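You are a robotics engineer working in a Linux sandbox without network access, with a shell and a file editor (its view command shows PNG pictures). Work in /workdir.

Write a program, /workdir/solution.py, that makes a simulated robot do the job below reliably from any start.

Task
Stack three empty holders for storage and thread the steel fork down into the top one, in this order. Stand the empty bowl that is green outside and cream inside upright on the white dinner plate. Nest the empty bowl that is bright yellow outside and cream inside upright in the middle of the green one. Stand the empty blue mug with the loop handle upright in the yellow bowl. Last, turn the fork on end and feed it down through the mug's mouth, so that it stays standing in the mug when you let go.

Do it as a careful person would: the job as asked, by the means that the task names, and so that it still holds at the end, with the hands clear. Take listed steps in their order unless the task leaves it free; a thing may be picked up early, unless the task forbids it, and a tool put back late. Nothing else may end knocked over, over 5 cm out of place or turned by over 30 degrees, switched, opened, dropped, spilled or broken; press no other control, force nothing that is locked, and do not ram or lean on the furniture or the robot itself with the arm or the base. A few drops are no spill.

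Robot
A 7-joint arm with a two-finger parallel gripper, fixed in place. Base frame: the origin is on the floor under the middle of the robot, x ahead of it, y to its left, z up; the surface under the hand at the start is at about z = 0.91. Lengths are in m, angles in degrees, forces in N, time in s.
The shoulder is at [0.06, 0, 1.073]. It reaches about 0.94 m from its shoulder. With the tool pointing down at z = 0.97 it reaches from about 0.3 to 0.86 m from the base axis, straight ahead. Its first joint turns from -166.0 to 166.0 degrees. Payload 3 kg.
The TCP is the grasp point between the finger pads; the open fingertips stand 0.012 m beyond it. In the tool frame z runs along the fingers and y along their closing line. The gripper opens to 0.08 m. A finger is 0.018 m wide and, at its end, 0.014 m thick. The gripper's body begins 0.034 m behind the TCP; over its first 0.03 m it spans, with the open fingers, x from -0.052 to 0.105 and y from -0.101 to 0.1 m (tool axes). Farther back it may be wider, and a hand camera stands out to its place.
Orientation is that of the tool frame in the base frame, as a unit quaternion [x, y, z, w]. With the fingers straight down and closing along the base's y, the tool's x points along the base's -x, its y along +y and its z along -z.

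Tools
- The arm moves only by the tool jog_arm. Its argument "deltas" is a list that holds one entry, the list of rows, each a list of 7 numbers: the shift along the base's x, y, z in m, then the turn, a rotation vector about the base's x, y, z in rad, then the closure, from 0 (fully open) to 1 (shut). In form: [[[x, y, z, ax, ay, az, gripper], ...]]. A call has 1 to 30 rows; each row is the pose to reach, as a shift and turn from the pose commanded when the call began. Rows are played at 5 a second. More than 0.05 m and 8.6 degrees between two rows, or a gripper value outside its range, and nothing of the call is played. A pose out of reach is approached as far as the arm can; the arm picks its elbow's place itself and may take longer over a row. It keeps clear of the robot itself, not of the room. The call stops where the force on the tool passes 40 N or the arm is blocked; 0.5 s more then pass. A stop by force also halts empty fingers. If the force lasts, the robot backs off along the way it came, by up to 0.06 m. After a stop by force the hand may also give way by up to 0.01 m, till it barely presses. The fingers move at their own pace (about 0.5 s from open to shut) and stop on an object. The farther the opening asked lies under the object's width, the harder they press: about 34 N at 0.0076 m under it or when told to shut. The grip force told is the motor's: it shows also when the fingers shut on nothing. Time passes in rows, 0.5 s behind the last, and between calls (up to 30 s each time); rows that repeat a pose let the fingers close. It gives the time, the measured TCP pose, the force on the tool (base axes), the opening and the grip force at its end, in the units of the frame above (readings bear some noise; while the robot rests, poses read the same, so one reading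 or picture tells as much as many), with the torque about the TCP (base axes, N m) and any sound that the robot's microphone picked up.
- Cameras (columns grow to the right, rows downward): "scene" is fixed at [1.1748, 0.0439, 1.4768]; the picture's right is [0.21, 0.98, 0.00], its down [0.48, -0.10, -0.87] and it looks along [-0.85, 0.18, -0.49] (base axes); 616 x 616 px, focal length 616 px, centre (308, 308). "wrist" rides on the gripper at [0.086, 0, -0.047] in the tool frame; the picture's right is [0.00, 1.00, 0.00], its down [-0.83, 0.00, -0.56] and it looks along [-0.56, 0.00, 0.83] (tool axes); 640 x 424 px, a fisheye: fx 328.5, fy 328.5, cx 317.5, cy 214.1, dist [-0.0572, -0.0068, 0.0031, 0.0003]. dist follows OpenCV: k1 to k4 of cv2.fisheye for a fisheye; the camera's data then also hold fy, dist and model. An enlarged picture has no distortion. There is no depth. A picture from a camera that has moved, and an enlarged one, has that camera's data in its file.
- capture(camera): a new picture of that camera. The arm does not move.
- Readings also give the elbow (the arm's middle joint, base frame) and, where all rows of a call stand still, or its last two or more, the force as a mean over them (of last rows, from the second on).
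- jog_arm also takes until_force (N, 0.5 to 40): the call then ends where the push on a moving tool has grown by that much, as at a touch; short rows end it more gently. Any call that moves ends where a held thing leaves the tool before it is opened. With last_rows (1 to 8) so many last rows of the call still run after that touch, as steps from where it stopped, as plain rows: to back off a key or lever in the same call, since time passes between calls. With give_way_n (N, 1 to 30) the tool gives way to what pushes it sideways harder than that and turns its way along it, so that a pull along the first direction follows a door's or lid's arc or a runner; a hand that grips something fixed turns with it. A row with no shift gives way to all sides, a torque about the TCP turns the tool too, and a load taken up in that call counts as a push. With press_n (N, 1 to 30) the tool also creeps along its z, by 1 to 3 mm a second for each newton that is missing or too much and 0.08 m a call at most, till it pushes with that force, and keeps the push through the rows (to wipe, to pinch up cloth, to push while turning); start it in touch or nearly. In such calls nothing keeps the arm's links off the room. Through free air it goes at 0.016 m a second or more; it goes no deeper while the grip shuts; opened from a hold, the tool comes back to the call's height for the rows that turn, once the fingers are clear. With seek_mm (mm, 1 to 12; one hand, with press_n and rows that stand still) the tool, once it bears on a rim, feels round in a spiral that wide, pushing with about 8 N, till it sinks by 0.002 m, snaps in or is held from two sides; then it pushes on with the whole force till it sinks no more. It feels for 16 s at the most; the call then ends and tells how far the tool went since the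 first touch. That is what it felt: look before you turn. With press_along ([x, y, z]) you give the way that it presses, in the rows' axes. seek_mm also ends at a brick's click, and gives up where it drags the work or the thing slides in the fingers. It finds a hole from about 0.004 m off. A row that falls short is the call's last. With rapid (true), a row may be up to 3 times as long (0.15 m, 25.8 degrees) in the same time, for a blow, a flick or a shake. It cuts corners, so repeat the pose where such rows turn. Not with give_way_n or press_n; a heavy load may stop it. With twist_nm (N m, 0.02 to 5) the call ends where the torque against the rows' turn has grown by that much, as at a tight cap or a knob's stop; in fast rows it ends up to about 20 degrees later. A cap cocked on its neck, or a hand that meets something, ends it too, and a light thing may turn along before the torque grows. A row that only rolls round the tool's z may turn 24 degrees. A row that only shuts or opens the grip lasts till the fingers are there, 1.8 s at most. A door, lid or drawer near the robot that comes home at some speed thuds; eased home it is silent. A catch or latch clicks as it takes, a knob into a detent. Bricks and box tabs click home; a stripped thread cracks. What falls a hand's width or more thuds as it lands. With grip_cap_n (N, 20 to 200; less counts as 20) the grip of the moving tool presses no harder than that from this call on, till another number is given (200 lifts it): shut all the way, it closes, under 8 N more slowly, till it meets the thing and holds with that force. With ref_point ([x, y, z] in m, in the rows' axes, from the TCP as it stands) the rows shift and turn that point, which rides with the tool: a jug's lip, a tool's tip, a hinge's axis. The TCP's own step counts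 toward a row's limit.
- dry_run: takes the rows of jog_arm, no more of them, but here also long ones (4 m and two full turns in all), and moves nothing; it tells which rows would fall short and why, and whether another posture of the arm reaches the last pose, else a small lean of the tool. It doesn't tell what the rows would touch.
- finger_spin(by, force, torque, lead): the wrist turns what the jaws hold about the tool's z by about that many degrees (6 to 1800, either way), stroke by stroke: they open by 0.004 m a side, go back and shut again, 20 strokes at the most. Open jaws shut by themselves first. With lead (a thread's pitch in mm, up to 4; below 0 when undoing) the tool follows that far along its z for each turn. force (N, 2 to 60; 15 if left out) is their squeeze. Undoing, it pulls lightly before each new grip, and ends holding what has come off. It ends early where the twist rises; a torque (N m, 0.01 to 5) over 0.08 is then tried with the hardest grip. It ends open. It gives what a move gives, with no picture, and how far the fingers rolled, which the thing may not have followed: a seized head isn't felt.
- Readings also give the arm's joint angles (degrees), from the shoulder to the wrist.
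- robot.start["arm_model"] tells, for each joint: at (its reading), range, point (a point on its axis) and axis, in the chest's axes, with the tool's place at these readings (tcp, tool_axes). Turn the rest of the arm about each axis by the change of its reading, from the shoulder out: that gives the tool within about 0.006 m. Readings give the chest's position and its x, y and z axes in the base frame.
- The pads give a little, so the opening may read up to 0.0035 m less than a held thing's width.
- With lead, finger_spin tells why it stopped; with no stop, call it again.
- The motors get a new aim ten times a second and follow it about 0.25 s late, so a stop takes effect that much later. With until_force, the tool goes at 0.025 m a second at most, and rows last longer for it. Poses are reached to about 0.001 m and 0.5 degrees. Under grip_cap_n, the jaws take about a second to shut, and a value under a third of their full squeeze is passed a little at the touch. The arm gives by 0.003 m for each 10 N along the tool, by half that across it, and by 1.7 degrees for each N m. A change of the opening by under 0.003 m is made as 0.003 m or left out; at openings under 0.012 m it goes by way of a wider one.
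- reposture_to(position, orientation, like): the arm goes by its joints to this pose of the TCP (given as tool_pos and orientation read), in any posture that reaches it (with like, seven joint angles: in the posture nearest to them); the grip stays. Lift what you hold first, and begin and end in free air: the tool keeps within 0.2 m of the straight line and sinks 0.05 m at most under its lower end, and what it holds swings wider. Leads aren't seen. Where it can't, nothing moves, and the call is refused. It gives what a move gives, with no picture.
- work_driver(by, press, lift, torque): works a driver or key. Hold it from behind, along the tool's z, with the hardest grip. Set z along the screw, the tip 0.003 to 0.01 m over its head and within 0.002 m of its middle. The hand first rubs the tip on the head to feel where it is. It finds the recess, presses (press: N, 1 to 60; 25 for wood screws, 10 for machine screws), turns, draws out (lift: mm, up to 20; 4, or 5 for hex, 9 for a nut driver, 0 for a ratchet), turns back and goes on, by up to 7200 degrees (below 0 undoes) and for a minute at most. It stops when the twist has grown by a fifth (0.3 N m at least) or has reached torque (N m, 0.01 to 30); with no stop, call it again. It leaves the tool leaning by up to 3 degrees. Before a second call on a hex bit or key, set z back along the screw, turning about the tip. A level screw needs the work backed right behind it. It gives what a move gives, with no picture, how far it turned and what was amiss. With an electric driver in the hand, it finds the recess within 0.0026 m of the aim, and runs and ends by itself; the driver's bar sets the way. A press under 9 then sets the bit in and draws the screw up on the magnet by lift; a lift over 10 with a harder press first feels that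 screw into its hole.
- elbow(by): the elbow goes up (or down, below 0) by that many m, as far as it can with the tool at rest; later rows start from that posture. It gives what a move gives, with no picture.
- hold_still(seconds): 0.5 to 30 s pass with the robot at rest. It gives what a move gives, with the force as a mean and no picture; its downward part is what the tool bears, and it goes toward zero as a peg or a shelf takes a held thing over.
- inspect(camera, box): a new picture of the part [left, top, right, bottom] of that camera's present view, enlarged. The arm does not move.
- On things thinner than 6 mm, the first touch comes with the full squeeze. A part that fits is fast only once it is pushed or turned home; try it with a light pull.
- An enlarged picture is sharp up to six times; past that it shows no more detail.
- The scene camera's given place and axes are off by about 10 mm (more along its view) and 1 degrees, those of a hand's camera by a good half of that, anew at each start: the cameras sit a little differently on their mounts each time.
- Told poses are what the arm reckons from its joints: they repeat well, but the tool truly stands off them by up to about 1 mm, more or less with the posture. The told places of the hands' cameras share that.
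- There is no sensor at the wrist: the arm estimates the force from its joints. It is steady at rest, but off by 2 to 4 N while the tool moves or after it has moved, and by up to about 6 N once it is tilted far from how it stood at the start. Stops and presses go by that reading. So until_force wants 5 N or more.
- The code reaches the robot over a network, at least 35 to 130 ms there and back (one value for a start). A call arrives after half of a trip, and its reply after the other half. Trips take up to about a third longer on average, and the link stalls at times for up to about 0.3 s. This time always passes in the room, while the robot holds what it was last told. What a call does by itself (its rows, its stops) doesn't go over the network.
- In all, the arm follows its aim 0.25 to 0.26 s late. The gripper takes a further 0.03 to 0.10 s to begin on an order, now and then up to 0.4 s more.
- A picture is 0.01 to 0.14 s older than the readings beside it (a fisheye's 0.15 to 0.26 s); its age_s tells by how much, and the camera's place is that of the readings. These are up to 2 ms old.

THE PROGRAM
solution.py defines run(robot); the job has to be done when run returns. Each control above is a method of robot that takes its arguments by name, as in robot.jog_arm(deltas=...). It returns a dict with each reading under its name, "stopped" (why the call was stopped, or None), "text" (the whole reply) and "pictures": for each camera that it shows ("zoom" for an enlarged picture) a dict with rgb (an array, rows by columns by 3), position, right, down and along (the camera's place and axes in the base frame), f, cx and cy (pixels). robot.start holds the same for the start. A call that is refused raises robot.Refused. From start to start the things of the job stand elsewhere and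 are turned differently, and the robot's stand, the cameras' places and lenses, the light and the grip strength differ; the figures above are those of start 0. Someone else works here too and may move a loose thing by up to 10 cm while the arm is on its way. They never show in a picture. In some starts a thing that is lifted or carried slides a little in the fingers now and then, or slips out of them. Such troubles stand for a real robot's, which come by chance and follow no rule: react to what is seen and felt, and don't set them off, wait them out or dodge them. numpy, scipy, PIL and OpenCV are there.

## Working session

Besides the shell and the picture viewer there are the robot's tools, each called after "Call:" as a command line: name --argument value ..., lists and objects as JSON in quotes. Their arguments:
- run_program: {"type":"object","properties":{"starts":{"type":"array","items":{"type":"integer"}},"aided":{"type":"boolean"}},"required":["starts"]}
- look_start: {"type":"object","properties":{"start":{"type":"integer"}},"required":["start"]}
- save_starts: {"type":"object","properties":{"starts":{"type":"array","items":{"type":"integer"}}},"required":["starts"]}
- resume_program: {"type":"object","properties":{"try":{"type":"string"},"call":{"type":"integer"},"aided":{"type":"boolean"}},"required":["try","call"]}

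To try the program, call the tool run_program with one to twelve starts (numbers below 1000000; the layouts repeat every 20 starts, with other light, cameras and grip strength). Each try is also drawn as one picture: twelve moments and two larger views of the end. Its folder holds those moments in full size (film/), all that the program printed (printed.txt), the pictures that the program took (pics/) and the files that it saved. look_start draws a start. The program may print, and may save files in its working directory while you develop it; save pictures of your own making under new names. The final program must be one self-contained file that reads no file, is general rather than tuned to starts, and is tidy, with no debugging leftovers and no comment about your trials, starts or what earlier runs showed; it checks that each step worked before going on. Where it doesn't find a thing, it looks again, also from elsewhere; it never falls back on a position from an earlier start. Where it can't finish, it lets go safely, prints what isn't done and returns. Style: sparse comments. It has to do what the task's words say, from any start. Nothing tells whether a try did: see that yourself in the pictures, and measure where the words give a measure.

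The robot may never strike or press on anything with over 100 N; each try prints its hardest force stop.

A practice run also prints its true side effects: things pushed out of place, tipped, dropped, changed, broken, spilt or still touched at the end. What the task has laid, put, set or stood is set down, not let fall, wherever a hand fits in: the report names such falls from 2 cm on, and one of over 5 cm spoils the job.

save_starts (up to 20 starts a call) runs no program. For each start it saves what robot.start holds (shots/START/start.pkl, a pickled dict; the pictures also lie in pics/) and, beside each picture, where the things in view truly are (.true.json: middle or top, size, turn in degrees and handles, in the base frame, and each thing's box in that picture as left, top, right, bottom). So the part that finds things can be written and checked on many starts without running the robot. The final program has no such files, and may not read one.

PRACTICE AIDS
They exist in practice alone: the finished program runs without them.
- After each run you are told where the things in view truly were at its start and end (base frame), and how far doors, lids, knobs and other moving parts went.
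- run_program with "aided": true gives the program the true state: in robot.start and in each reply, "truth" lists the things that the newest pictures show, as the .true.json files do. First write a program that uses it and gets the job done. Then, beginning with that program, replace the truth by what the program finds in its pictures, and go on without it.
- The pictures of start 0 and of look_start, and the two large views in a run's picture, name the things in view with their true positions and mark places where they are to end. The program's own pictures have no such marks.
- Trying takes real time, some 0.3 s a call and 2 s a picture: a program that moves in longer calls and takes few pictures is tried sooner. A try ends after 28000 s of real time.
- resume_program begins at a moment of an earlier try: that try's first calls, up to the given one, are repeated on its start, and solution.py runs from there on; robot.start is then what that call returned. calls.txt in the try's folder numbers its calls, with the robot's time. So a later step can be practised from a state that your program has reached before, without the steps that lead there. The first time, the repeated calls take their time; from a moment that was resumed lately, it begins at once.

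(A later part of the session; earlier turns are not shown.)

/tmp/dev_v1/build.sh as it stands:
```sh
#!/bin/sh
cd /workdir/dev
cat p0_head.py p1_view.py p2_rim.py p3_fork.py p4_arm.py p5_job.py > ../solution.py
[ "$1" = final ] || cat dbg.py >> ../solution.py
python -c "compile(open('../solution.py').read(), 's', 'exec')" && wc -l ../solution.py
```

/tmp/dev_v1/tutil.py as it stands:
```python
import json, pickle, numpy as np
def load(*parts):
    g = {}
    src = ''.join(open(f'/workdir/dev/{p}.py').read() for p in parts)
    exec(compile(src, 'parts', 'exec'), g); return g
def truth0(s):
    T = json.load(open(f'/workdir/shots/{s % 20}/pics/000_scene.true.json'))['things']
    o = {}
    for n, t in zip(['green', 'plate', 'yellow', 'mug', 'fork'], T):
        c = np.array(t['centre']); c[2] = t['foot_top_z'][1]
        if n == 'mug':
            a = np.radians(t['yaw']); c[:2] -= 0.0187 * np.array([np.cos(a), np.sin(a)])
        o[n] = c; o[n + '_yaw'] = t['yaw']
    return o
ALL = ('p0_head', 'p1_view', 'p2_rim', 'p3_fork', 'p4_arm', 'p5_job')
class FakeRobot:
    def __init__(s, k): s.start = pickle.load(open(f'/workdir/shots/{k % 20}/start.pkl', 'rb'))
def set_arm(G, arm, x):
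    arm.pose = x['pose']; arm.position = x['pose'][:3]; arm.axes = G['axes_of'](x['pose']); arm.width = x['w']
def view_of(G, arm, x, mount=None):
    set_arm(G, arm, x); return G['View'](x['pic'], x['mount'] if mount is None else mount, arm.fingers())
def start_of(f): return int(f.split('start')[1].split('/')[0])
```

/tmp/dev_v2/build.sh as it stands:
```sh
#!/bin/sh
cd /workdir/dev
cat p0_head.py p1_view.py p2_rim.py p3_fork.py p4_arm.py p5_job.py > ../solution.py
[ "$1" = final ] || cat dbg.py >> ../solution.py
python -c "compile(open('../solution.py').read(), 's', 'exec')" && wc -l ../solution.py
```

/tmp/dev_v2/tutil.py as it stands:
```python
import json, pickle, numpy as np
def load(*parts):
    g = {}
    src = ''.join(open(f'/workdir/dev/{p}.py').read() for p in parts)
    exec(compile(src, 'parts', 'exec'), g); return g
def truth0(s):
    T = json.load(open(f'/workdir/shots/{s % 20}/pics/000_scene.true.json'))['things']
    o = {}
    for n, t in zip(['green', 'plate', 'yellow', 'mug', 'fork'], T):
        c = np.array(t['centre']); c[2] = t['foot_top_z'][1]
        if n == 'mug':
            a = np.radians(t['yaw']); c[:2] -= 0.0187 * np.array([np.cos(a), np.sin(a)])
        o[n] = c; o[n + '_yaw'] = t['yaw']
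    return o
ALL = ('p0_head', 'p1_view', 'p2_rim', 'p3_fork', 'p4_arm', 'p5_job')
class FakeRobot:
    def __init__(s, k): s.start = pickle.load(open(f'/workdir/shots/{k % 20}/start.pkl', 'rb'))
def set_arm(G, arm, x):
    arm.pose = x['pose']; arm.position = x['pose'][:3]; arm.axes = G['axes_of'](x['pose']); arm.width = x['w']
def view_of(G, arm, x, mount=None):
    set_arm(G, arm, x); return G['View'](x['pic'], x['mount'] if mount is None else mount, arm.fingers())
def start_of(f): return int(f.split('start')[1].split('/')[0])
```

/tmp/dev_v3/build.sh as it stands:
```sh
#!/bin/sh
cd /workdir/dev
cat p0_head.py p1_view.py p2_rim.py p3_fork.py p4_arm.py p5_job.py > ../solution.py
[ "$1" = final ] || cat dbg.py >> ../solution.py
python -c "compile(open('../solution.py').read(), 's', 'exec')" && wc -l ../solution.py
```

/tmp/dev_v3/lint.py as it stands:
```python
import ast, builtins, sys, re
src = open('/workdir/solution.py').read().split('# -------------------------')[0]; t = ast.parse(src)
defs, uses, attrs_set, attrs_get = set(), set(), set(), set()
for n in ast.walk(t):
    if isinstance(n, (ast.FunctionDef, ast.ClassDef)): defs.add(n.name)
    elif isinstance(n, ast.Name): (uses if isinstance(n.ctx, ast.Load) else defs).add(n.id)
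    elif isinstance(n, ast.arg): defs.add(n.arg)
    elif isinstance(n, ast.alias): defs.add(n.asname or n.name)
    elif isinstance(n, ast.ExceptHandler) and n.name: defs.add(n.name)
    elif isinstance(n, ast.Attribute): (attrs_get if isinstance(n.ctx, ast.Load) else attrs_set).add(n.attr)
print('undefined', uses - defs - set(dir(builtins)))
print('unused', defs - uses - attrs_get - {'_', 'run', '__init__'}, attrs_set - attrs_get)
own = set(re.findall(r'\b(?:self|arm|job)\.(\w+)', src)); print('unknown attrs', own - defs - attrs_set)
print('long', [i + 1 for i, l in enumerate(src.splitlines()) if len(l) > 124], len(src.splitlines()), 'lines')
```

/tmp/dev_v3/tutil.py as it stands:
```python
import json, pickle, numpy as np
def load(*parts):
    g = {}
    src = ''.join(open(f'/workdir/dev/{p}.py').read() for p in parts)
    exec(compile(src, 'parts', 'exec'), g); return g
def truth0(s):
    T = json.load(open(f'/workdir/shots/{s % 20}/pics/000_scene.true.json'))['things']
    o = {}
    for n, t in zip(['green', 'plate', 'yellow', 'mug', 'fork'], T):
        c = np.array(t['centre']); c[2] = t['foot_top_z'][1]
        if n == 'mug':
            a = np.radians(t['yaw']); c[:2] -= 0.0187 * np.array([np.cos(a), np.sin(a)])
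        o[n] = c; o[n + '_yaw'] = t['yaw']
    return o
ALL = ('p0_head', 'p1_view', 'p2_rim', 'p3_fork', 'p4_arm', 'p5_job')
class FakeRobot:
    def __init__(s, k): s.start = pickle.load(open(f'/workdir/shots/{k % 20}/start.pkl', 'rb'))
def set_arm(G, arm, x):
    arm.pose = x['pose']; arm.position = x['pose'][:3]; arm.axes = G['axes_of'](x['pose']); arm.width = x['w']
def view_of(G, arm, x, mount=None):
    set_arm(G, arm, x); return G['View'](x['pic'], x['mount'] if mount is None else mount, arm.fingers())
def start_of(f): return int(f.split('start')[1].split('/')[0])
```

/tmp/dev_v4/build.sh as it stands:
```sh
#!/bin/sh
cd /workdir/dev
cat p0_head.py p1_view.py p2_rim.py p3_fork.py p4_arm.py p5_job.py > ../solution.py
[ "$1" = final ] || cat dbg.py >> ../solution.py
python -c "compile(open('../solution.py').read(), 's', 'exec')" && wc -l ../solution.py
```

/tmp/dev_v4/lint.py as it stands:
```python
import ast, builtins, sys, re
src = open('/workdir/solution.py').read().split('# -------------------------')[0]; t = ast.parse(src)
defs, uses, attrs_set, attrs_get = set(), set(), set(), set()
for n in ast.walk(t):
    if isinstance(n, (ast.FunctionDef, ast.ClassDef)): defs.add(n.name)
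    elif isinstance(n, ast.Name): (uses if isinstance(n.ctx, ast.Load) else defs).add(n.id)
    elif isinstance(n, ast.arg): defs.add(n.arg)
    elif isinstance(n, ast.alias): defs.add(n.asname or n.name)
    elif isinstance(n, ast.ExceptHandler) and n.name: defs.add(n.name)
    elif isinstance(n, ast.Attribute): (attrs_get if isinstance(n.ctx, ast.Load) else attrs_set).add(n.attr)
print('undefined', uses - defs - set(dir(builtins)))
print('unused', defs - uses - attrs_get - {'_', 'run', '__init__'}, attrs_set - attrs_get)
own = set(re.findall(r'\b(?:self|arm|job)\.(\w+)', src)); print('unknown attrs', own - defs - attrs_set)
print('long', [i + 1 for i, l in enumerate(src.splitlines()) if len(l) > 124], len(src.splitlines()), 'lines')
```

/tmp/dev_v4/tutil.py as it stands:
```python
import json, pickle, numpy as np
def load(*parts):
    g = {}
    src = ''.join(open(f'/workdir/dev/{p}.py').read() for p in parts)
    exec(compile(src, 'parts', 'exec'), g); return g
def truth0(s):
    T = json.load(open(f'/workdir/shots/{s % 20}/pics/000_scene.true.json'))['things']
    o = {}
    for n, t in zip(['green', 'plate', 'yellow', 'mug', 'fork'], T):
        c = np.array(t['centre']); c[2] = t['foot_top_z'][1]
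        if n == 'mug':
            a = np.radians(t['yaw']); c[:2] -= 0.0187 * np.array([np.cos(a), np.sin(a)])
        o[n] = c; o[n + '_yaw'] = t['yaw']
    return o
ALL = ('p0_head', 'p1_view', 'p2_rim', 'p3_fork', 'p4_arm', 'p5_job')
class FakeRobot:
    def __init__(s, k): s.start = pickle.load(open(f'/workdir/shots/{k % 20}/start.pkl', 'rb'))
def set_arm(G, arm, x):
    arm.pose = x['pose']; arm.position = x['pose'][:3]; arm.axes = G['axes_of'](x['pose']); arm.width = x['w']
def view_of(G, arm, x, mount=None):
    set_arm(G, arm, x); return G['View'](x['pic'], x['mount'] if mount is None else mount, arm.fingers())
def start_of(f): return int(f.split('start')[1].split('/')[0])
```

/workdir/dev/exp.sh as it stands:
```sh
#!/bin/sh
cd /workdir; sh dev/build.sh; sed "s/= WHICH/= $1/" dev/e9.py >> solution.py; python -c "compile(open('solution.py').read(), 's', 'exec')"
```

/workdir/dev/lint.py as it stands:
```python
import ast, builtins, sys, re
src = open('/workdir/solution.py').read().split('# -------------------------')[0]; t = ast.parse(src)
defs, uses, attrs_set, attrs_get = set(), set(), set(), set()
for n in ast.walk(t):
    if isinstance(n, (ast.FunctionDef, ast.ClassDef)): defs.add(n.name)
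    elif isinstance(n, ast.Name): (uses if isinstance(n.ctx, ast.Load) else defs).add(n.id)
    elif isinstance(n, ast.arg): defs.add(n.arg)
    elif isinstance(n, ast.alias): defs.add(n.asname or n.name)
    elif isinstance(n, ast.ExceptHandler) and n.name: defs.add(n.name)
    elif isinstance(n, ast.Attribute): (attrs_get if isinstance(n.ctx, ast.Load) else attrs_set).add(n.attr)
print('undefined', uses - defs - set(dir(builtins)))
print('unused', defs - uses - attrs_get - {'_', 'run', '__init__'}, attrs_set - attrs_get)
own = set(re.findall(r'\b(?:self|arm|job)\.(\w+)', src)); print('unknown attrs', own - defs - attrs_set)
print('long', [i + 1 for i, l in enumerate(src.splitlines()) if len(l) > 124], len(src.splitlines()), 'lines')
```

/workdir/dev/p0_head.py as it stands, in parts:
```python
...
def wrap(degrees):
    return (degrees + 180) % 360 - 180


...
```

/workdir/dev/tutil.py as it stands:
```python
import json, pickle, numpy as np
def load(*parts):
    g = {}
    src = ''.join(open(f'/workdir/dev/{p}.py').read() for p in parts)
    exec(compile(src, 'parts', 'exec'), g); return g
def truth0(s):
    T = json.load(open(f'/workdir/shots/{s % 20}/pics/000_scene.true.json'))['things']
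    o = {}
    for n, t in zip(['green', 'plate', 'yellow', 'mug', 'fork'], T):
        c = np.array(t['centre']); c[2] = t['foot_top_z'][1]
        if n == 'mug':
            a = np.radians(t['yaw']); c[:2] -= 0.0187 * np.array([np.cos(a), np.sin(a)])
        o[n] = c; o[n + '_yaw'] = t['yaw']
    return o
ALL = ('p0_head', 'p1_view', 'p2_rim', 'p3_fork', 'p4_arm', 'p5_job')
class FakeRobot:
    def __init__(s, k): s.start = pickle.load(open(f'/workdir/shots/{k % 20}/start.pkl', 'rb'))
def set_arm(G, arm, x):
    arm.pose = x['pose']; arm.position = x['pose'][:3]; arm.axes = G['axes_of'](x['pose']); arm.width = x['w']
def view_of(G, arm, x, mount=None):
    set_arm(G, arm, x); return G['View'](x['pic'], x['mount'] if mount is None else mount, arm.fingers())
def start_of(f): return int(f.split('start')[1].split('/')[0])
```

```bash
cd /workdir/dev && grep -B6 -A8 "missed the fork')" ../runs/038_start92/trace.txt | cut -c1-150; cat > t48.py <<'E'
from t36 import *
rows = []
for f in sorted(glob.glob('/workdir/runs/0[23]*/log.pkl')):
    run = int(f.split('/')[3][:3])
    if run < 23 or run in (35, 36): continue
    L = pickle.load(open(f, 'rb')); T = L[-1]['truth']
    if 'fork' not in T or not 50 < T['fork']['tilt'] < 75 or T['fork']['centre'][2] < 1.03: continue
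    before = [x for x in L if 'check_fork' in x['by']][0]['truth']['mug']
    rows.append((abs(wrap(T['fork']['yaw'] + 180 - T['mug']['yaw'])), before['tilt'], T['mug']['tilt'], run))
r = np.array(rows)
for lo in range(0, 180, 30):
    m = (r[:, 0] >= lo) & (r[:, 0] <= lo + 30); print(lo, m.sum(), 'before', r[m, 1].mean().round(1), 'after', r[m, 2].mean().round(1), np.sort(r[m, 2]).astype(int)[-8:])
print(r[r[:, 3] == 38])
E
python t48.py
```

```text
 66  142.9 check_hold  w 0.0056 yaw 162  mug sup 0.00 tilt 0/1 e [ 0. -1.  1.] h 3 |
 72  149.4 glance [0.55  0.26  1.048] w 0.0196 yaw 165 
 72  149.4 check True w 0.0196 yaw 165  mug sup 1.00 tilt 0/1 e [-0. -1. -0.] h 2 |
 72  149.4 fork_stands False w 0.0196 yaw 165  mug sup 1.00 tilt 0/1 e [-0. -1. -0.] h 2 | yellow sup 0.91 tilt 0/0 e [-1.  1.  0.] |
 74  154.8 seek_fork  w 0.0196 yaw 117  fork sc 0.71 e [ 1.  1. -0.] yaw 0 tilt 0/0 |
 74  154.8 plan_fork ([1.0, 30.0, 0.0, -0.045], 0.33) w 0.0196 yaw 117 
 81  171.3 pick_fork raised Blocked('the fingers missed the fork')
Trying again: the fingers missed the fork
 84  175.5 put_back  w 0.02 yaw 167 
 84  175.5 fork_stands False w 0.02 yaw 167  mug sup 1.00 tilt 0/1 e [-0. -1. -0.] h 2 | yellow sup 0.91 tilt 0/0 e [-1.  1.  0.] |
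      ~ fork moved [ 0.073 -0.01   0.   ] tilt 0
 86  178.3 seek_fork  w 0.02 yaw 166  fork sc 0.62 e [ 2.  0. -0.] yaw 2 tilt 0/0 |
 86  178.3 plan_fork ([1.0, 30.0, 0.0, -0.045], 0.31) w 0.02 yaw 166 
 93  194.6 pick_fork  w 0.0089 yaw 181  fork sc 0.72 hold [31. -0. 37.] ang 29.8 e [ 2.  1. -0.] yaw 0 tilt 0/0 |
 94  194.6 check_fork 2.8178555054992638e-15 w 0.0089 yaw 181  fork sc 0.67 hold [32.  0. 36.] ang 29.8 e [4. 3. 1.] yaw 0 tilt 0/0 |
0 57 before 1.8 after 1.9 [4 5 5 6 6 6 7 9]
30 20 before 2.0 after 3.0 [3 3 5 5 6 6 7 9]
60 13 before 1.6 after 2.4 [2 2 3 3 3 4 4 5]
90 2 before 2.5 after 5.5 [5 6]
120 1 before 6.0 after 4.0 [4]
150 0 before nan after nan []
[[ 19.   1.   4.  38.]
 [ 97.   3.   6.  38.]
 [  6.   1.   5.  38.]
 [  2.   0.   3.  38.]
 [124.   6.   4.  38.]
 [  9.   1.   5.  38.]]/workdir/dev/t48.py:12: RuntimeWarning: Mean of empty slice.
  m = (r[:, 0] >= lo) & (r[:, 0] <= lo + 30); print(lo, m.sum(), 'before', r[m, 1].mean().round(1), 'after', r[m, 2].mean().round(1), np.sort(r[m, 2]).astype(int)[-8:])
numpy/_core/_methods.py:144: RuntimeWarning: invalid value encountered in scalar divide
  ret = ret.dtype.type(ret / rcount)
```

```bash
cd /workdir/dev && cp -r /workdir/dev /tmp/dev_v5 && sh exp.sh "{'yellow': (0.03, 0.11), 'mug': (0.01, 0.17)}"
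```

```text
1432 ../solution.py
```

Call:
run_program --starts '[98,99,100,101,102,103,104,105]' --aided true

```text
start 98: the program ran to its end; ended at 289 s after 146 calls; force stops 0; side effects: none; picture: runs/039_start98/film.png
truly, at the start (base frame, m): cereal bowl middle [0.441, 0.561, 0.944], turned -138.0 degrees; dinner plate middle [0.528, 0.323, 0.922], turned -45.0 degrees; cereal bowl middle [0.674, 0.114, 0.944], turned -41.0 degrees; mug middle [0.222, 0.449, 0.957], turned -30.0 degrees; fork middle [0.258, 0.545, 0.921], turned -37.0 degrees
truly, at the end (base frame, m): cereal bowl middle [0.535, 0.316, 0.95], turned -154.0 degrees; dinner plate middle [0.528, 0.323, 0.922], turned -45.0 degrees; cereal bowl middle [0.538, 0.313, 0.975], turned -35.0 degrees; mug middle [0.549, 0.307, 1.001], turned -35.0 degrees; fork middle [0.559, 0.308, 1.042], turned 153.0 degrees
truly, parts that move: left pan cupboard door turns from 0 (shut) to 108 (open) degrees: 0 at the start, 0 to 0 on the way, 0 at the end
Trying again: the load slipped out of the fingers; Drop mug 0.009; Lies t 2 d 0.023 z 1.001; Trying again: x; Trying again: the load slipped out of the fingers
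cpu 29

start 99: the program ran to its end; ended at 200 s after 91 calls; force stops 0; side effects: serving bowl tipped; picture: runs/039_start99/film.png
truly, at the start (base frame, m): cereal bowl middle [0.351, 0.612, 0.944], turned -158.0 degrees; dinner plate middle [0.475, 0.3, 0.922], turned -42.0 degrees; cereal bowl middle [0.655, 0.093, 0.944], turned -134.0 degrees; mug middle [0.194, 0.713, 0.957], turned 135.0 degrees; fork middle [0.088, 0.704, 0.921], turned -40.0 degrees
truly, at the end (base frame, m): cereal bowl middle [0.457, 0.325, 0.95], turned -179.0 degrees; dinner plate middle [0.475, 0.3, 0.922], turned -42.0 degrees; cereal bowl middle [0.59, 0.197, 0.978], turned -135.0 degrees; mug middle [0.194, 0.713, 0.957], turned 135.0 degrees; fork middle [0.088, 0.704, 0.921], turned -40.0 degrees
Drop yellow 0.083; Lies t 72 d 0.154 z 0.978; Trying again: x; Not done: yellow bowl, mug, fork (the yellow bowl can't be f
cpu 31

start 100: the program ran to its end; ended at 306 s after 157 calls; force stops 0; side effects: none; picture: runs/039_start100/film.png
truly, at the start (base frame, m): cereal bowl middle [0.386, 0.482, 0.944], turned 161.0 degrees; dinner plate middle [0.528, 0.252, 0.922], turned -45.0 degrees; cereal bowl middle [0.686, 0.12, 0.944], turned -45.0 degrees; mug middle [0.203, 0.384, 0.957], turned 134.0 degrees; fork middle [0.191, 0.536, 0.921], turned -137.0 degrees
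truly, at the end (base frame, m): cereal bowl middle [0.529, 0.259, 0.95], turned 155.0 degrees; dinner plate middle [0.528, 0.252, 0.922], turned -45.0 degrees; cereal bowl middle [0.526, 0.262, 0.975], turned -46.0 degrees; mug middle [0.518, 0.271, 1.001], turned 128.0 degrees; fork middle [0.515, 0.278, 1.043], turned -61.0 degrees
Trying again: the green bowl is no longer where it was; Drop yellow 0.036; Lies t 6 d 0.012 z 0.978; Trying again: x; Drop mug 0.029; Lies t 25 d 0.031 z 1.013; Trying again: x
cpu 33

start 101: the program ran to its end; ended at 311 s after 146 calls; force stops 0; side effects: mug tipped; mug was dropped, not set down; picture: runs/039_start101/film.png
truly, at the start (base frame, m): cereal bowl middle [0.44, 0.572, 0.944], turned 137.0 degrees; dinner plate middle [0.563, 0.359, 0.922], turned -45.0 degrees; cereal bowl middle [0.708, 0.125, 0.944], turned 137.0 degrees; mug middle [0.254, 0.524, 0.957], turned -10.0 degrees; fork middle [0.166, 0.721, 0.921], turned 26.0 degrees
truly, at the end (base frame, m): cereal bowl middle [0.543, 0.369, 0.95], turned 137.0 degrees; dinner plate middle [0.564, 0.358, 0.922], turned -45.0 degrees; cereal bowl middle [0.545, 0.366, 0.975], turned 135.0 degrees; mug middle [0.545, 0.362, 0.998], turned 26.0 degrees; fork middle [0.166, 0.721, 0.921], turned 26.0 degrees
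truly, parts that move: top worktop unit drawer slides from 0 (shut) to 475 (open) mm: 0 at the start, 0 to 0 on the way, 0 at the end
Drop yellow 0.070; Lies t 32 d 0.164 z 0.957; Trying again: x; Trying again: the green bowl is no longer where it was; Drop mug 0.088; Lies t 71 d 0.019 z 0.998; Trying again: x; Not done: mug, fork (the mug can't be found standing upright
cpu 37

start 102: the program ran to its end; ended at 286 s after 147 calls; force stops 0; side effects: mug tipped; mug was dropped, not set down; picture: runs/039_start102/film.png
truly, at the start (base frame, m): cereal bowl middle [0.361, 0.632, 0.944], turned -133.0 degrees; dinner plate middle [0.457, 0.303, 0.922], turned -43.0 degrees; cereal bowl middle [0.627, 0.097, 0.944], turned 4.0 degrees; mug middle [0.18, 0.545, 0.957], turned 133.0 degrees; fork middle [0.173, 0.774, 0.921], turned -32.0 degrees
truly, at the end (base frame, m): cereal bowl middle [0.46, 0.299, 0.95], turned -138.0 degrees; dinner plate middle [0.457, 0.303, 0.922], turned -43.0 degrees; cereal bowl middle [0.458, 0.299, 0.975], turned 4.0 degrees; mug middle [-0.02, 0.34, 0.031], turned -165.0 degrees; fork middle [0.173, 0.774, 0.921], turned -32.0 degrees
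Trying again: the yellow bowl is no longer where it was; Trying again: stopped in row 3: the force on the tool change; Drop yellow 0.031; Lies t 0 d 0.004 z 0.975; Trying again: x; Drop mug 0.084; Lies t 89 d 0.303 z 0.052; Trying again: x; Not done: mug, fork (the mug can't be found standing upright
cpu 36

start 103: the program ran to its end; ended at 404 s after 206 calls; force stops 0; side effects: mug tipped; mug was dropped, not set down; picture: runs/039_start103/film.png
truly, at the start (base frame, m): cereal bowl middle [0.661, 0.168, 0.944], turned 21.0 degrees; dinner plate middle [0.552, -0.095, 0.922], turned -90.0 degrees; cereal bowl middle [0.502, -0.359, 0.944], turned -23.0 degrees; mug middle [0.452, 0.135, 0.957], turned 45.0 degrees; fork middle [0.437, 0.369, 0.921], turned -114.0 degrees
truly, at the end (base frame, m): cereal bowl middle [0.552, -0.095, 0.95], turned 35.0 degrees; dinner plate middle [0.552, -0.095, 0.922], turned -90.0 degrees; cereal bowl middle [0.55, -0.094, 0.975], turned 85.0 degrees; mug middle [0.497, 0.14, 0.941], turned 10.0 degrees; fork middle [0.437, 0.369, 0.921], turned -114.0 degrees
Trying again: the load slipped out of the fingers; Drop yellow 0.072; Lies t 8 d 0.098 z 0.973; Trying again: x; Trying again: the load slipped out of the fingers; Trying again: the load slipped out of the fingers; Trying again: the green bowl is no longer where it was; Drop mug 0.132; Lies t 89 d 0.241 z 0.941; Trying again: x; Not done: mug, fork (the mug can't be found standing upright
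cpu 48

start 104: the program ran to its end; ended at 252 s after 130 calls; force stops 0; side effects: none; picture: runs/039_start104/film.png
truly, at the start (base frame, m): cereal bowl middle [0.39, 0.546, 0.944], turned -132.0 degrees; dinner plate middle [0.493, 0.288, 0.922], turned -45.0 degrees; cereal bowl middle [0.622, 0.079, 0.944], turned 137.0 degrees; mug middle [0.205, 0.427, 0.957], turned 91.0 degrees; fork middle [0.059, 0.607, 0.921], turned -107.0 degrees
truly, at the end (base frame, m): cereal bowl middle [0.495, 0.293, 0.95], turned -157.0 degrees; dinner plate middle [0.493, 0.288, 0.922], turned -45.0 degrees; cereal bowl middle [0.494, 0.297, 0.975], turned 124.0 degrees; mug middle [0.491, 0.31, 1.0], turned 100.0 degrees; fork middle [0.501, 0.315, 1.041], turned -102.0 degrees
truly, parts that move: top worktop unit drawer slides from 0 (shut) to 475 (open) mm: 0 at the start, 0 to 0 on the way, 0 at the end; second worktop unit drawer slides from 0 (shut) to 475 (open) mm: 0 at the start, 0 to 0 on the way, 0 at the end
Trying again: the load slipped out of the fingers; Drop mug 0.032; Lies t 6 d 0.018 z 1.001; Trying again: x
cpu 27

start 105: the program ran to its end; ended at 271 s after 115 calls; force stops 0; side effects: serving bowl tipped; picture: runs/039_start105/film.png
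truly, at the start (base frame, m): cereal bowl middle [0.363, 0.602, 0.944], turned 147.0 degrees; dinner plate middle [0.474, 0.342, 0.922], turned -146.0 degrees; cereal bowl middle [0.653, 0.166, 0.944], turned -137.0 degrees; mug middle [0.232, 0.513, 0.957], turned -60.0 degrees; fork middle [0.141, 0.675, 0.921], turned -173.0 degrees
truly, at the end (base frame, m): cereal bowl middle [0.45, 0.358, 0.95], turned 105.0 degrees; dinner plate middle [0.474, 0.342, 0.922], turned -145.0 degrees; cereal bowl middle [0.604, 0.262, 0.978], turned -123.0 degrees; mug middle [0.232, 0.513, 0.957], turned -60.0 degrees; fork middle [0.141, 0.675, 0.921], turned -173.0 degrees; chip bowl middle [0.905, 0.198, 0.953], turned -45.0 degrees; wooden spoon middle [0.926, -0.064, 0.918], turned -45.0 degrees; ramekin middle [0.781, 0.322, 0.939], turned -45.0 degrees; spoon rest middle [0.849, -0.141, 0.917], turned -45.0 degrees; kitchen scale middle [1.128, 0.011, 0.919], turned -42.0 degrees; kitchen scale tare button middle [1.111, -0.09, 0.929], slid to -0.0 (shut 0.0, open 0.002)
truly, parts that move: kitchen scale tare button slides from 0 (shut) to 2 (open) mm: -0 at the start, -0 to -0 on the way, -0 at the end
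Trying again: the load slipped out of the fingers; Drop yellow 0.088; Lies t 72 d 0.152 z 0.978; Trying again: x; Not done: yellow bowl, mug, fork (the yellow bowl can't be f
cpu 29
```

```bash
cd /workdir && diff -r dev /tmp/dev_v5 | head -20; cat dev/build.sh; sh dev/build.sh final && python dev/lint.py; wc -l solution.py; grep -n "truth\|dbg\|open(" solution.py | head
```

```text
#!/bin/sh
cd /workdir/dev
cat p0_head.py p1_view.py p2_rim.py p3_fork.py p4_arm.py p5_job.py > ../solution.py
[ "$1" = final ] || cat dbg.py >> ../solution.py
python -c "compile(open('../solution.py').read(), 's', 'exec')" && wc -l ../solution.py
1324 ../solution.py
undefined set()
unused set() set()
unknown attrs {'__dict__', 'inward'}
long [] 1324 lines
1324 solution.py
```

```bash
cd /workdir && cat dev/p0_head.py dev/p4_arm.py
```

```text
"""Stack two bowls and a mug on the plate, then stand the fork in the mug.

Poses are [x, y, z, yaw, pitch, roll]; yaw is not wrapped, as it goes with the last joint.
"""
from collections import namedtuple
from contextlib import suppress
from copy import copy
from functools import cached_property

import cv2
import numpy as np
from scipy.interpolate import RegularGridInterpolator
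from scipy.ndimage import distance_transform_edt
from scipy.optimize import least_squares
from scipy.spatial.transform import Rotation

UP = np.array([0.0, 0.0, 1.0])
COUNTER = 0.91

# profile: (radius, depth under the rim) down the outside; seam: radius at which the colour begins;
# tilt: the most that counts as upright; wall, lean and bite: where, how slanted and how deep the rim is pinched
Shape = namedtuple("Shape", "profile seam tilt wall lean bite")
BOWL = Shape(((0.075, 0), (0.0715, 0.013), (0.066, 0.026), (0.058, 0.038), (0.046, 0.051), (0.031, 0.068)),
             0.0730, 7, 0.0725, 19.0, 0.007)
MUG = Shape(((0.039, 0), (0.039, 0.02), (0.039, 0.04), (0.039, 0.065), (0.039, 0.095)), 0.0378, 9, 0.0368, 0.0, 0.016)
MUG_DEPTH = 0.087
PLATE = Shape(((0.135, 0), (0.075, 0.025)), 0.1345, 11, 0.0, 0.0, 0.0)
SHAPES = {"plate": PLATE, "green": BOWL, "yellow": BOWL, "mug": MUG}
TITLES = {"plate": "plate", "green": "green bowl", "yellow": "yellow bowl", "mug": "mug", "fork": "fork"}

# rise: from the plate's foot to the stacked rim; slack: how far off the middle of `within` it may stand
Step = namedtuple("Step", "onto rise within slack")
STEPS = {"green": Step("plate", 0.074, "plate", 0.035), "yellow": Step("green", 0.099, "plate", 0.04),
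         "mug": Step("yellow", 0.138, "yellow", 0.02)}
ORDER = (*STEPS, "fork")


class Trouble(Exception):
    """A step did not work, but may be tried again."""


class Blocked(Trouble):
    """The arm could not go the chosen way."""


class Moved(Trouble):
    """What the held thing goes onto is not in its place."""


class Lost(Exception):
    """The job can't be finished."""


def heading(degrees):
    a = np.radians(degrees)
    return np.stack([np.cos(a), np.sin(a), np.zeros_like(a)], -1)


def bearing(p):
    return np.degrees(np.arctan2(p[..., 1], p[..., 0]))


def wrap(degrees):
    return (degrees + 180) % 360 - 180


def unit(v):
    return v / (np.linalg.norm(v, axis=-1, keepdims=True) + 1e-12)


def apart(a, b):
    return np.hypot(a[..., 0] - b[..., 0], a[..., 1] - b[..., 1])


def tilt(normal):
    return np.degrees(np.arccos(np.clip(normal[2], -1, 1)))


def ramp(x, low, high):
    return np.clip((x - low) / (high - low), 0, 1)


def height(name):
    return SHAPES[name].profile[-1][1]


def stacked(name):
    return COUNTER + STEPS[name].rise


def disc(radius):
    return cv2.getStructuringElement(cv2.MORPH_ELLIPSE, (2 * radius + 1, 2 * radius + 1))


def combinations(*values):
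    return np.stack(np.meshgrid(*values, indexing="ij"), -1).reshape(-1, len(values))


def grid(centre, half, step, z):
    d = np.arange(-half, half + step / 2, step)
    return combinations(centre[0] + d, centre[1] + d, [z]).reshape(len(d), len(d), 3)


def tipping(normal):
    """The least turn that takes the upright to this normal."""
    return Rotation.from_quat([-normal[1], normal[0], 0, 1 + normal[2]]).as_matrix()


def circle(centre, normal, radius, angles):
    return centre + radius * heading(angles) @ tipping(normal).T


def within_reach(points):
    r = np.hypot(points[..., 0], points[..., 1])
    return (r > 0.25) & (r < 0.92) & (np.abs(bearing(points)) < 140)


SAFE = 1.09  # a hand at this height passes over the dishes
SHUT, EASED = 1.0, 0.75
SHOULDER = np.array([0.06, 0.0, 1.073])
DOWN = np.diag([-1.0, 1.0, -1.0])
HAND = np.vstack([combinations([0], [-0.032, -0.008, 0.008, 0.032], [0.012]),
                  combinations([-0.03, 0.03], np.linspace(-0.101, 0.101, 9), [-0.034, -0.07]),
                  combinations([-0.052], [-0.02, 0.02], [-0.055, -0.09]),
                  combinations([0.075, 0.095, 0.112], [-0.015, 0.015], [-0.035, -0.07]),
                  *(circle(-back * UP, UP, 0.06, np.arange(0, 360, 45.0)) for back in (0.12, 0.17))])


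def axes_of(poses):
    angles = (poses[..., 3:] * [-1, 1, 1]).reshape(-1, 3)
    return (DOWN @ Rotation.from_euler("ZYX", angles, degrees=True).as_matrix()).reshape(*poses.shape[:-1], 3, 3)


def angles_of(axes, near):
    """Yaw, pitch and roll of these tool axes, with the yaw nearest to the given one."""
    yaw, pitch, roll = Rotation.from_matrix(DOWN @ axes).as_euler("ZYX", degrees=True) * [-1, 1, 1]
    return np.array([near + wrap(yaw - near), pitch, roll])


def pose_with(point, place, angles):
    """The pose with these angles that brings a point of the tool frame to a place."""
    pose = np.r_[place, angles]
    return shifted(pose, -axes_of(pose) @ point)


def shifted(poses, shift):
    return np.concatenate([poses[..., :3] + shift, poses[..., 3:]], -1)


def drawn_back(poses, distance):
    return shifted(poses, -distance * axes_of(poses)[..., 2])


def at_height(poses, z):
    return shifted(poses, (z - poses[..., 2:3]) * UP)


def stretch(poses):
    """How far the wrist lies beyond the arm's easy reach."""
    along = axes_of(poses)[..., 2]
    wrist = poses[..., :3] - 0.207 * along - SHOULDER
    span = np.hypot(np.linalg.norm(np.cross(wrist, along), axis=-1) - 0.088, (wrist * along).sum(-1))
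    return np.maximum(span - 0.695, 0)


def drawn_in(poses, allowed=0.0):
    for _ in range(3):
        poses = shifted(poses, -np.maximum(stretch(poses) - allowed, 0)[..., None] * heading(bearing(poses)))
    return poses


def raised(poses, z=SAFE):
    return drawn_in(at_height(poses, np.maximum(poses[..., 2:3], z)))


def carried(poses, points=HAND):
    return poses[..., None, :3] + points @ np.swapaxes(axes_of(poses), -1, -2)


def between(a, b, share, point):
    """A pose part of the way from a to b, with this point of the tool on an arc round the robot."""
    def blend(p, q):
        return p + (q - p) * share

    allowed = np.maximum(stretch(a), stretch(b))
    a, b = (shifted(pose, axes_of(pose) @ point) for pose in (a, b))
    poses = a + (b - a) * np.asarray(share)[..., None]
    radius = blend(np.hypot(a[..., 0], a[..., 1]), np.hypot(b[..., 0], b[..., 1]))
    poses[..., :2] = radius[..., None] * heading(blend(bearing(a), bearing(b)))[..., :2]
    return drawn_in(shifted(poses, -axes_of(poses) @ point), allowed)


class Arm:
    def __init__(self, robot):
        self.robot, self.closure, self.load = robot, 0.0, np.zeros(3)
        model, chest = robot.start["arm_model"], np.array(robot.start["chest position"])
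        self.zero, self.limits = np.radians(model["at"]), np.array(model["range"], float)
        self.limits[0] = -135, 135  # the robot's column stands behind
        self.limits[3, 0] = 30  # the elbow is straight well before its stop
        self.pivots, self.shafts = np.array(model["point"]) + chest, unit(np.array(model["axis"], float))
        self.tool = np.array(model["tcp"]) + chest, np.array(model["tool_axes"]).T
        self.note(robot.start)

    def note(self, reply):
        self.position = np.array(reply["tool_pos"], float)
        self.axes = Rotation.from_quat(reply["orientation"]).as_matrix()
        self.joints = np.radians(reply["joint angles"])
        self.pose = np.r_[self.position, angles_of(self.axes, np.degrees(self.joints @ [1, 0, 1, 0, 0, 0, -1]))]
        self.width, self.stopped = reply["gripper_width"], reply.get("stopped")

    def play(self, poses, **options):
        turns = Rotation.from_matrix(axes_of(poses) @ self.axes.T).as_rotvec()
        rows = np.column_stack([poses[:, :3] - self.position, turns, np.full(len(poses), self.closure)])
        self.note(self.robot.jog_arm(deltas=[rows.tolist()], **options))

    def leg(self, start, goal, step, eased=True):
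        fine = between(start, goal, np.linspace(0, 1, 21), self.load)
        length = np.linalg.norm(np.diff(fine[:, :3], axis=0), axis=1).max() * 20
        count = int(max(length / step, np.abs(goal - start)[3:].sum() / 5.4)) + 1
        share = np.arange(1, count + 1) / count
        return between(start, goal, share * share * (3 - 2 * share) if eased else share, self.load)

    def trace(self, *legs, touch=None):
        """Go along these poses; tell whether the last was reached."""
        path = np.vstack([*legs, legs[-1][-1]])
        for part in np.array_split(path, -(-len(path) // 30)):
            self.play(part, **({"until_force": touch} if touch else {}))
            if self.stopped or np.linalg.norm(self.position - part[-1, :3]) > 0.006:
                return False
            if np.abs(self.pose - part[-1])[3:].max() > 2.5:
                return False
        return True

    def move(self, *goals, step=0.03, touch=None):
        legs = (self.leg(start, goal, step, not touch) for start, goal in zip((self.pose, *goals), goals))
        return self.trace(*legs, touch=touch)

    def check_load(self):
        if self.closure == SHUT and not self.loaded:
            raise Trouble("the load slipped out of the fingers")

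    def insist(self, reached):
        self.check_load()
        if not reached:
            raise Blocked(self.stopped or "the arm fell short")

    def go(self, *goals, **options):
        self.insist(self.move(*goals, **options))

    def raise_elbow(self):
        """Bring an elbow that has drifted to the side back up."""
        if abs(np.degrees(self.joints[2])) > 35:
            with suppress(self.robot.Refused):
                self.note(self.robot.elbow(by=0.2))

    def grip(self, closure):
        self.closure = closure
        self.play(np.array([self.pose] * 4))

    @property
    def loaded(self):
        return self.closure == SHUT and self.width > 0.0015

    def to_base(self, points):
        return self.position + points @ self.axes.T

    def to_tool(self, points):
        return (points - self.position) @ self.axes

    def fingers(self):
        tip = combinations([-0.012, 0.012], self.width / 2 + np.array([-0.001, 0.018]), [0.013])
        root = combinations([-0.014, 0.014], self.width / 2 + np.array([0.0, 0.032]), [-0.036])
        return [self.to_base(np.vstack([tip, root]) * [1, side, 1]) for side in (-1, 1)]

    def forward(self, joints):
        """Tool positions, tool axes and Jacobians for rows of joint angles."""
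        axes, origin = np.tile(np.eye(3), (len(joints), 1, 1)), np.zeros((len(joints), 3))
        shafts, pivots = [], []
        for shaft, pivot, angle in zip(self.shafts, self.pivots, (joints - self.zero).T):
            shafts.append(axes @ shaft)
            pivots.append(axes @ pivot + origin)
            axes = axes @ Rotation.from_rotvec(np.outer(angle, shaft)).as_matrix()
            origin = pivots[-1] - axes @ pivot
        position, shafts = axes @ self.tool[0] + origin, np.stack(shafts, 1)
        swings = np.cross(shafts, position[:, None] - np.stack(pivots, 1))
        return position, axes @ self.tool[1], np.concatenate([swings, shafts], 2).transpose(0, 2, 1)

    def strain(self, *legs):
        """For rows of routes, a cost for nearing the joints' limits; 1 or more is out of range."""
        joints, start, worst = np.tile(self.joints, (len(legs[0]), 1)), self.pose, 0
        for goals in legs:
            for share in (*np.linspace(0, 1, 15)[1:], 1.0, 1.0):
                poses = between(start, goals, share, self.load)
                position, axes, jacobian = self.forward(joints)
                turns = Rotation.from_matrix(axes_of(poses) @ axes.transpose(0, 2, 1)).as_rotvec()
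                error = np.column_stack([poses[:, :3] - position, turns])
                square = jacobian @ jacobian.transpose(0, 2, 1) + 1e-4 * np.eye(6)
                joints = joints + np.einsum("nij,ni->nj", jacobian, np.linalg.solve(square, error[..., None])[..., 0])
                margins = np.minimum(np.degrees(joints) - self.limits[:, 0], self.limits[:, 1] - np.degrees(joints))
                worst = np.maximum(worst, (np.maximum(1 - margins / 25, 0) ** 2).sum(1))
            worst = np.maximum(worst, 200 * np.linalg.norm(error[:, :3], axis=1))
            start = goals
        return worst
```

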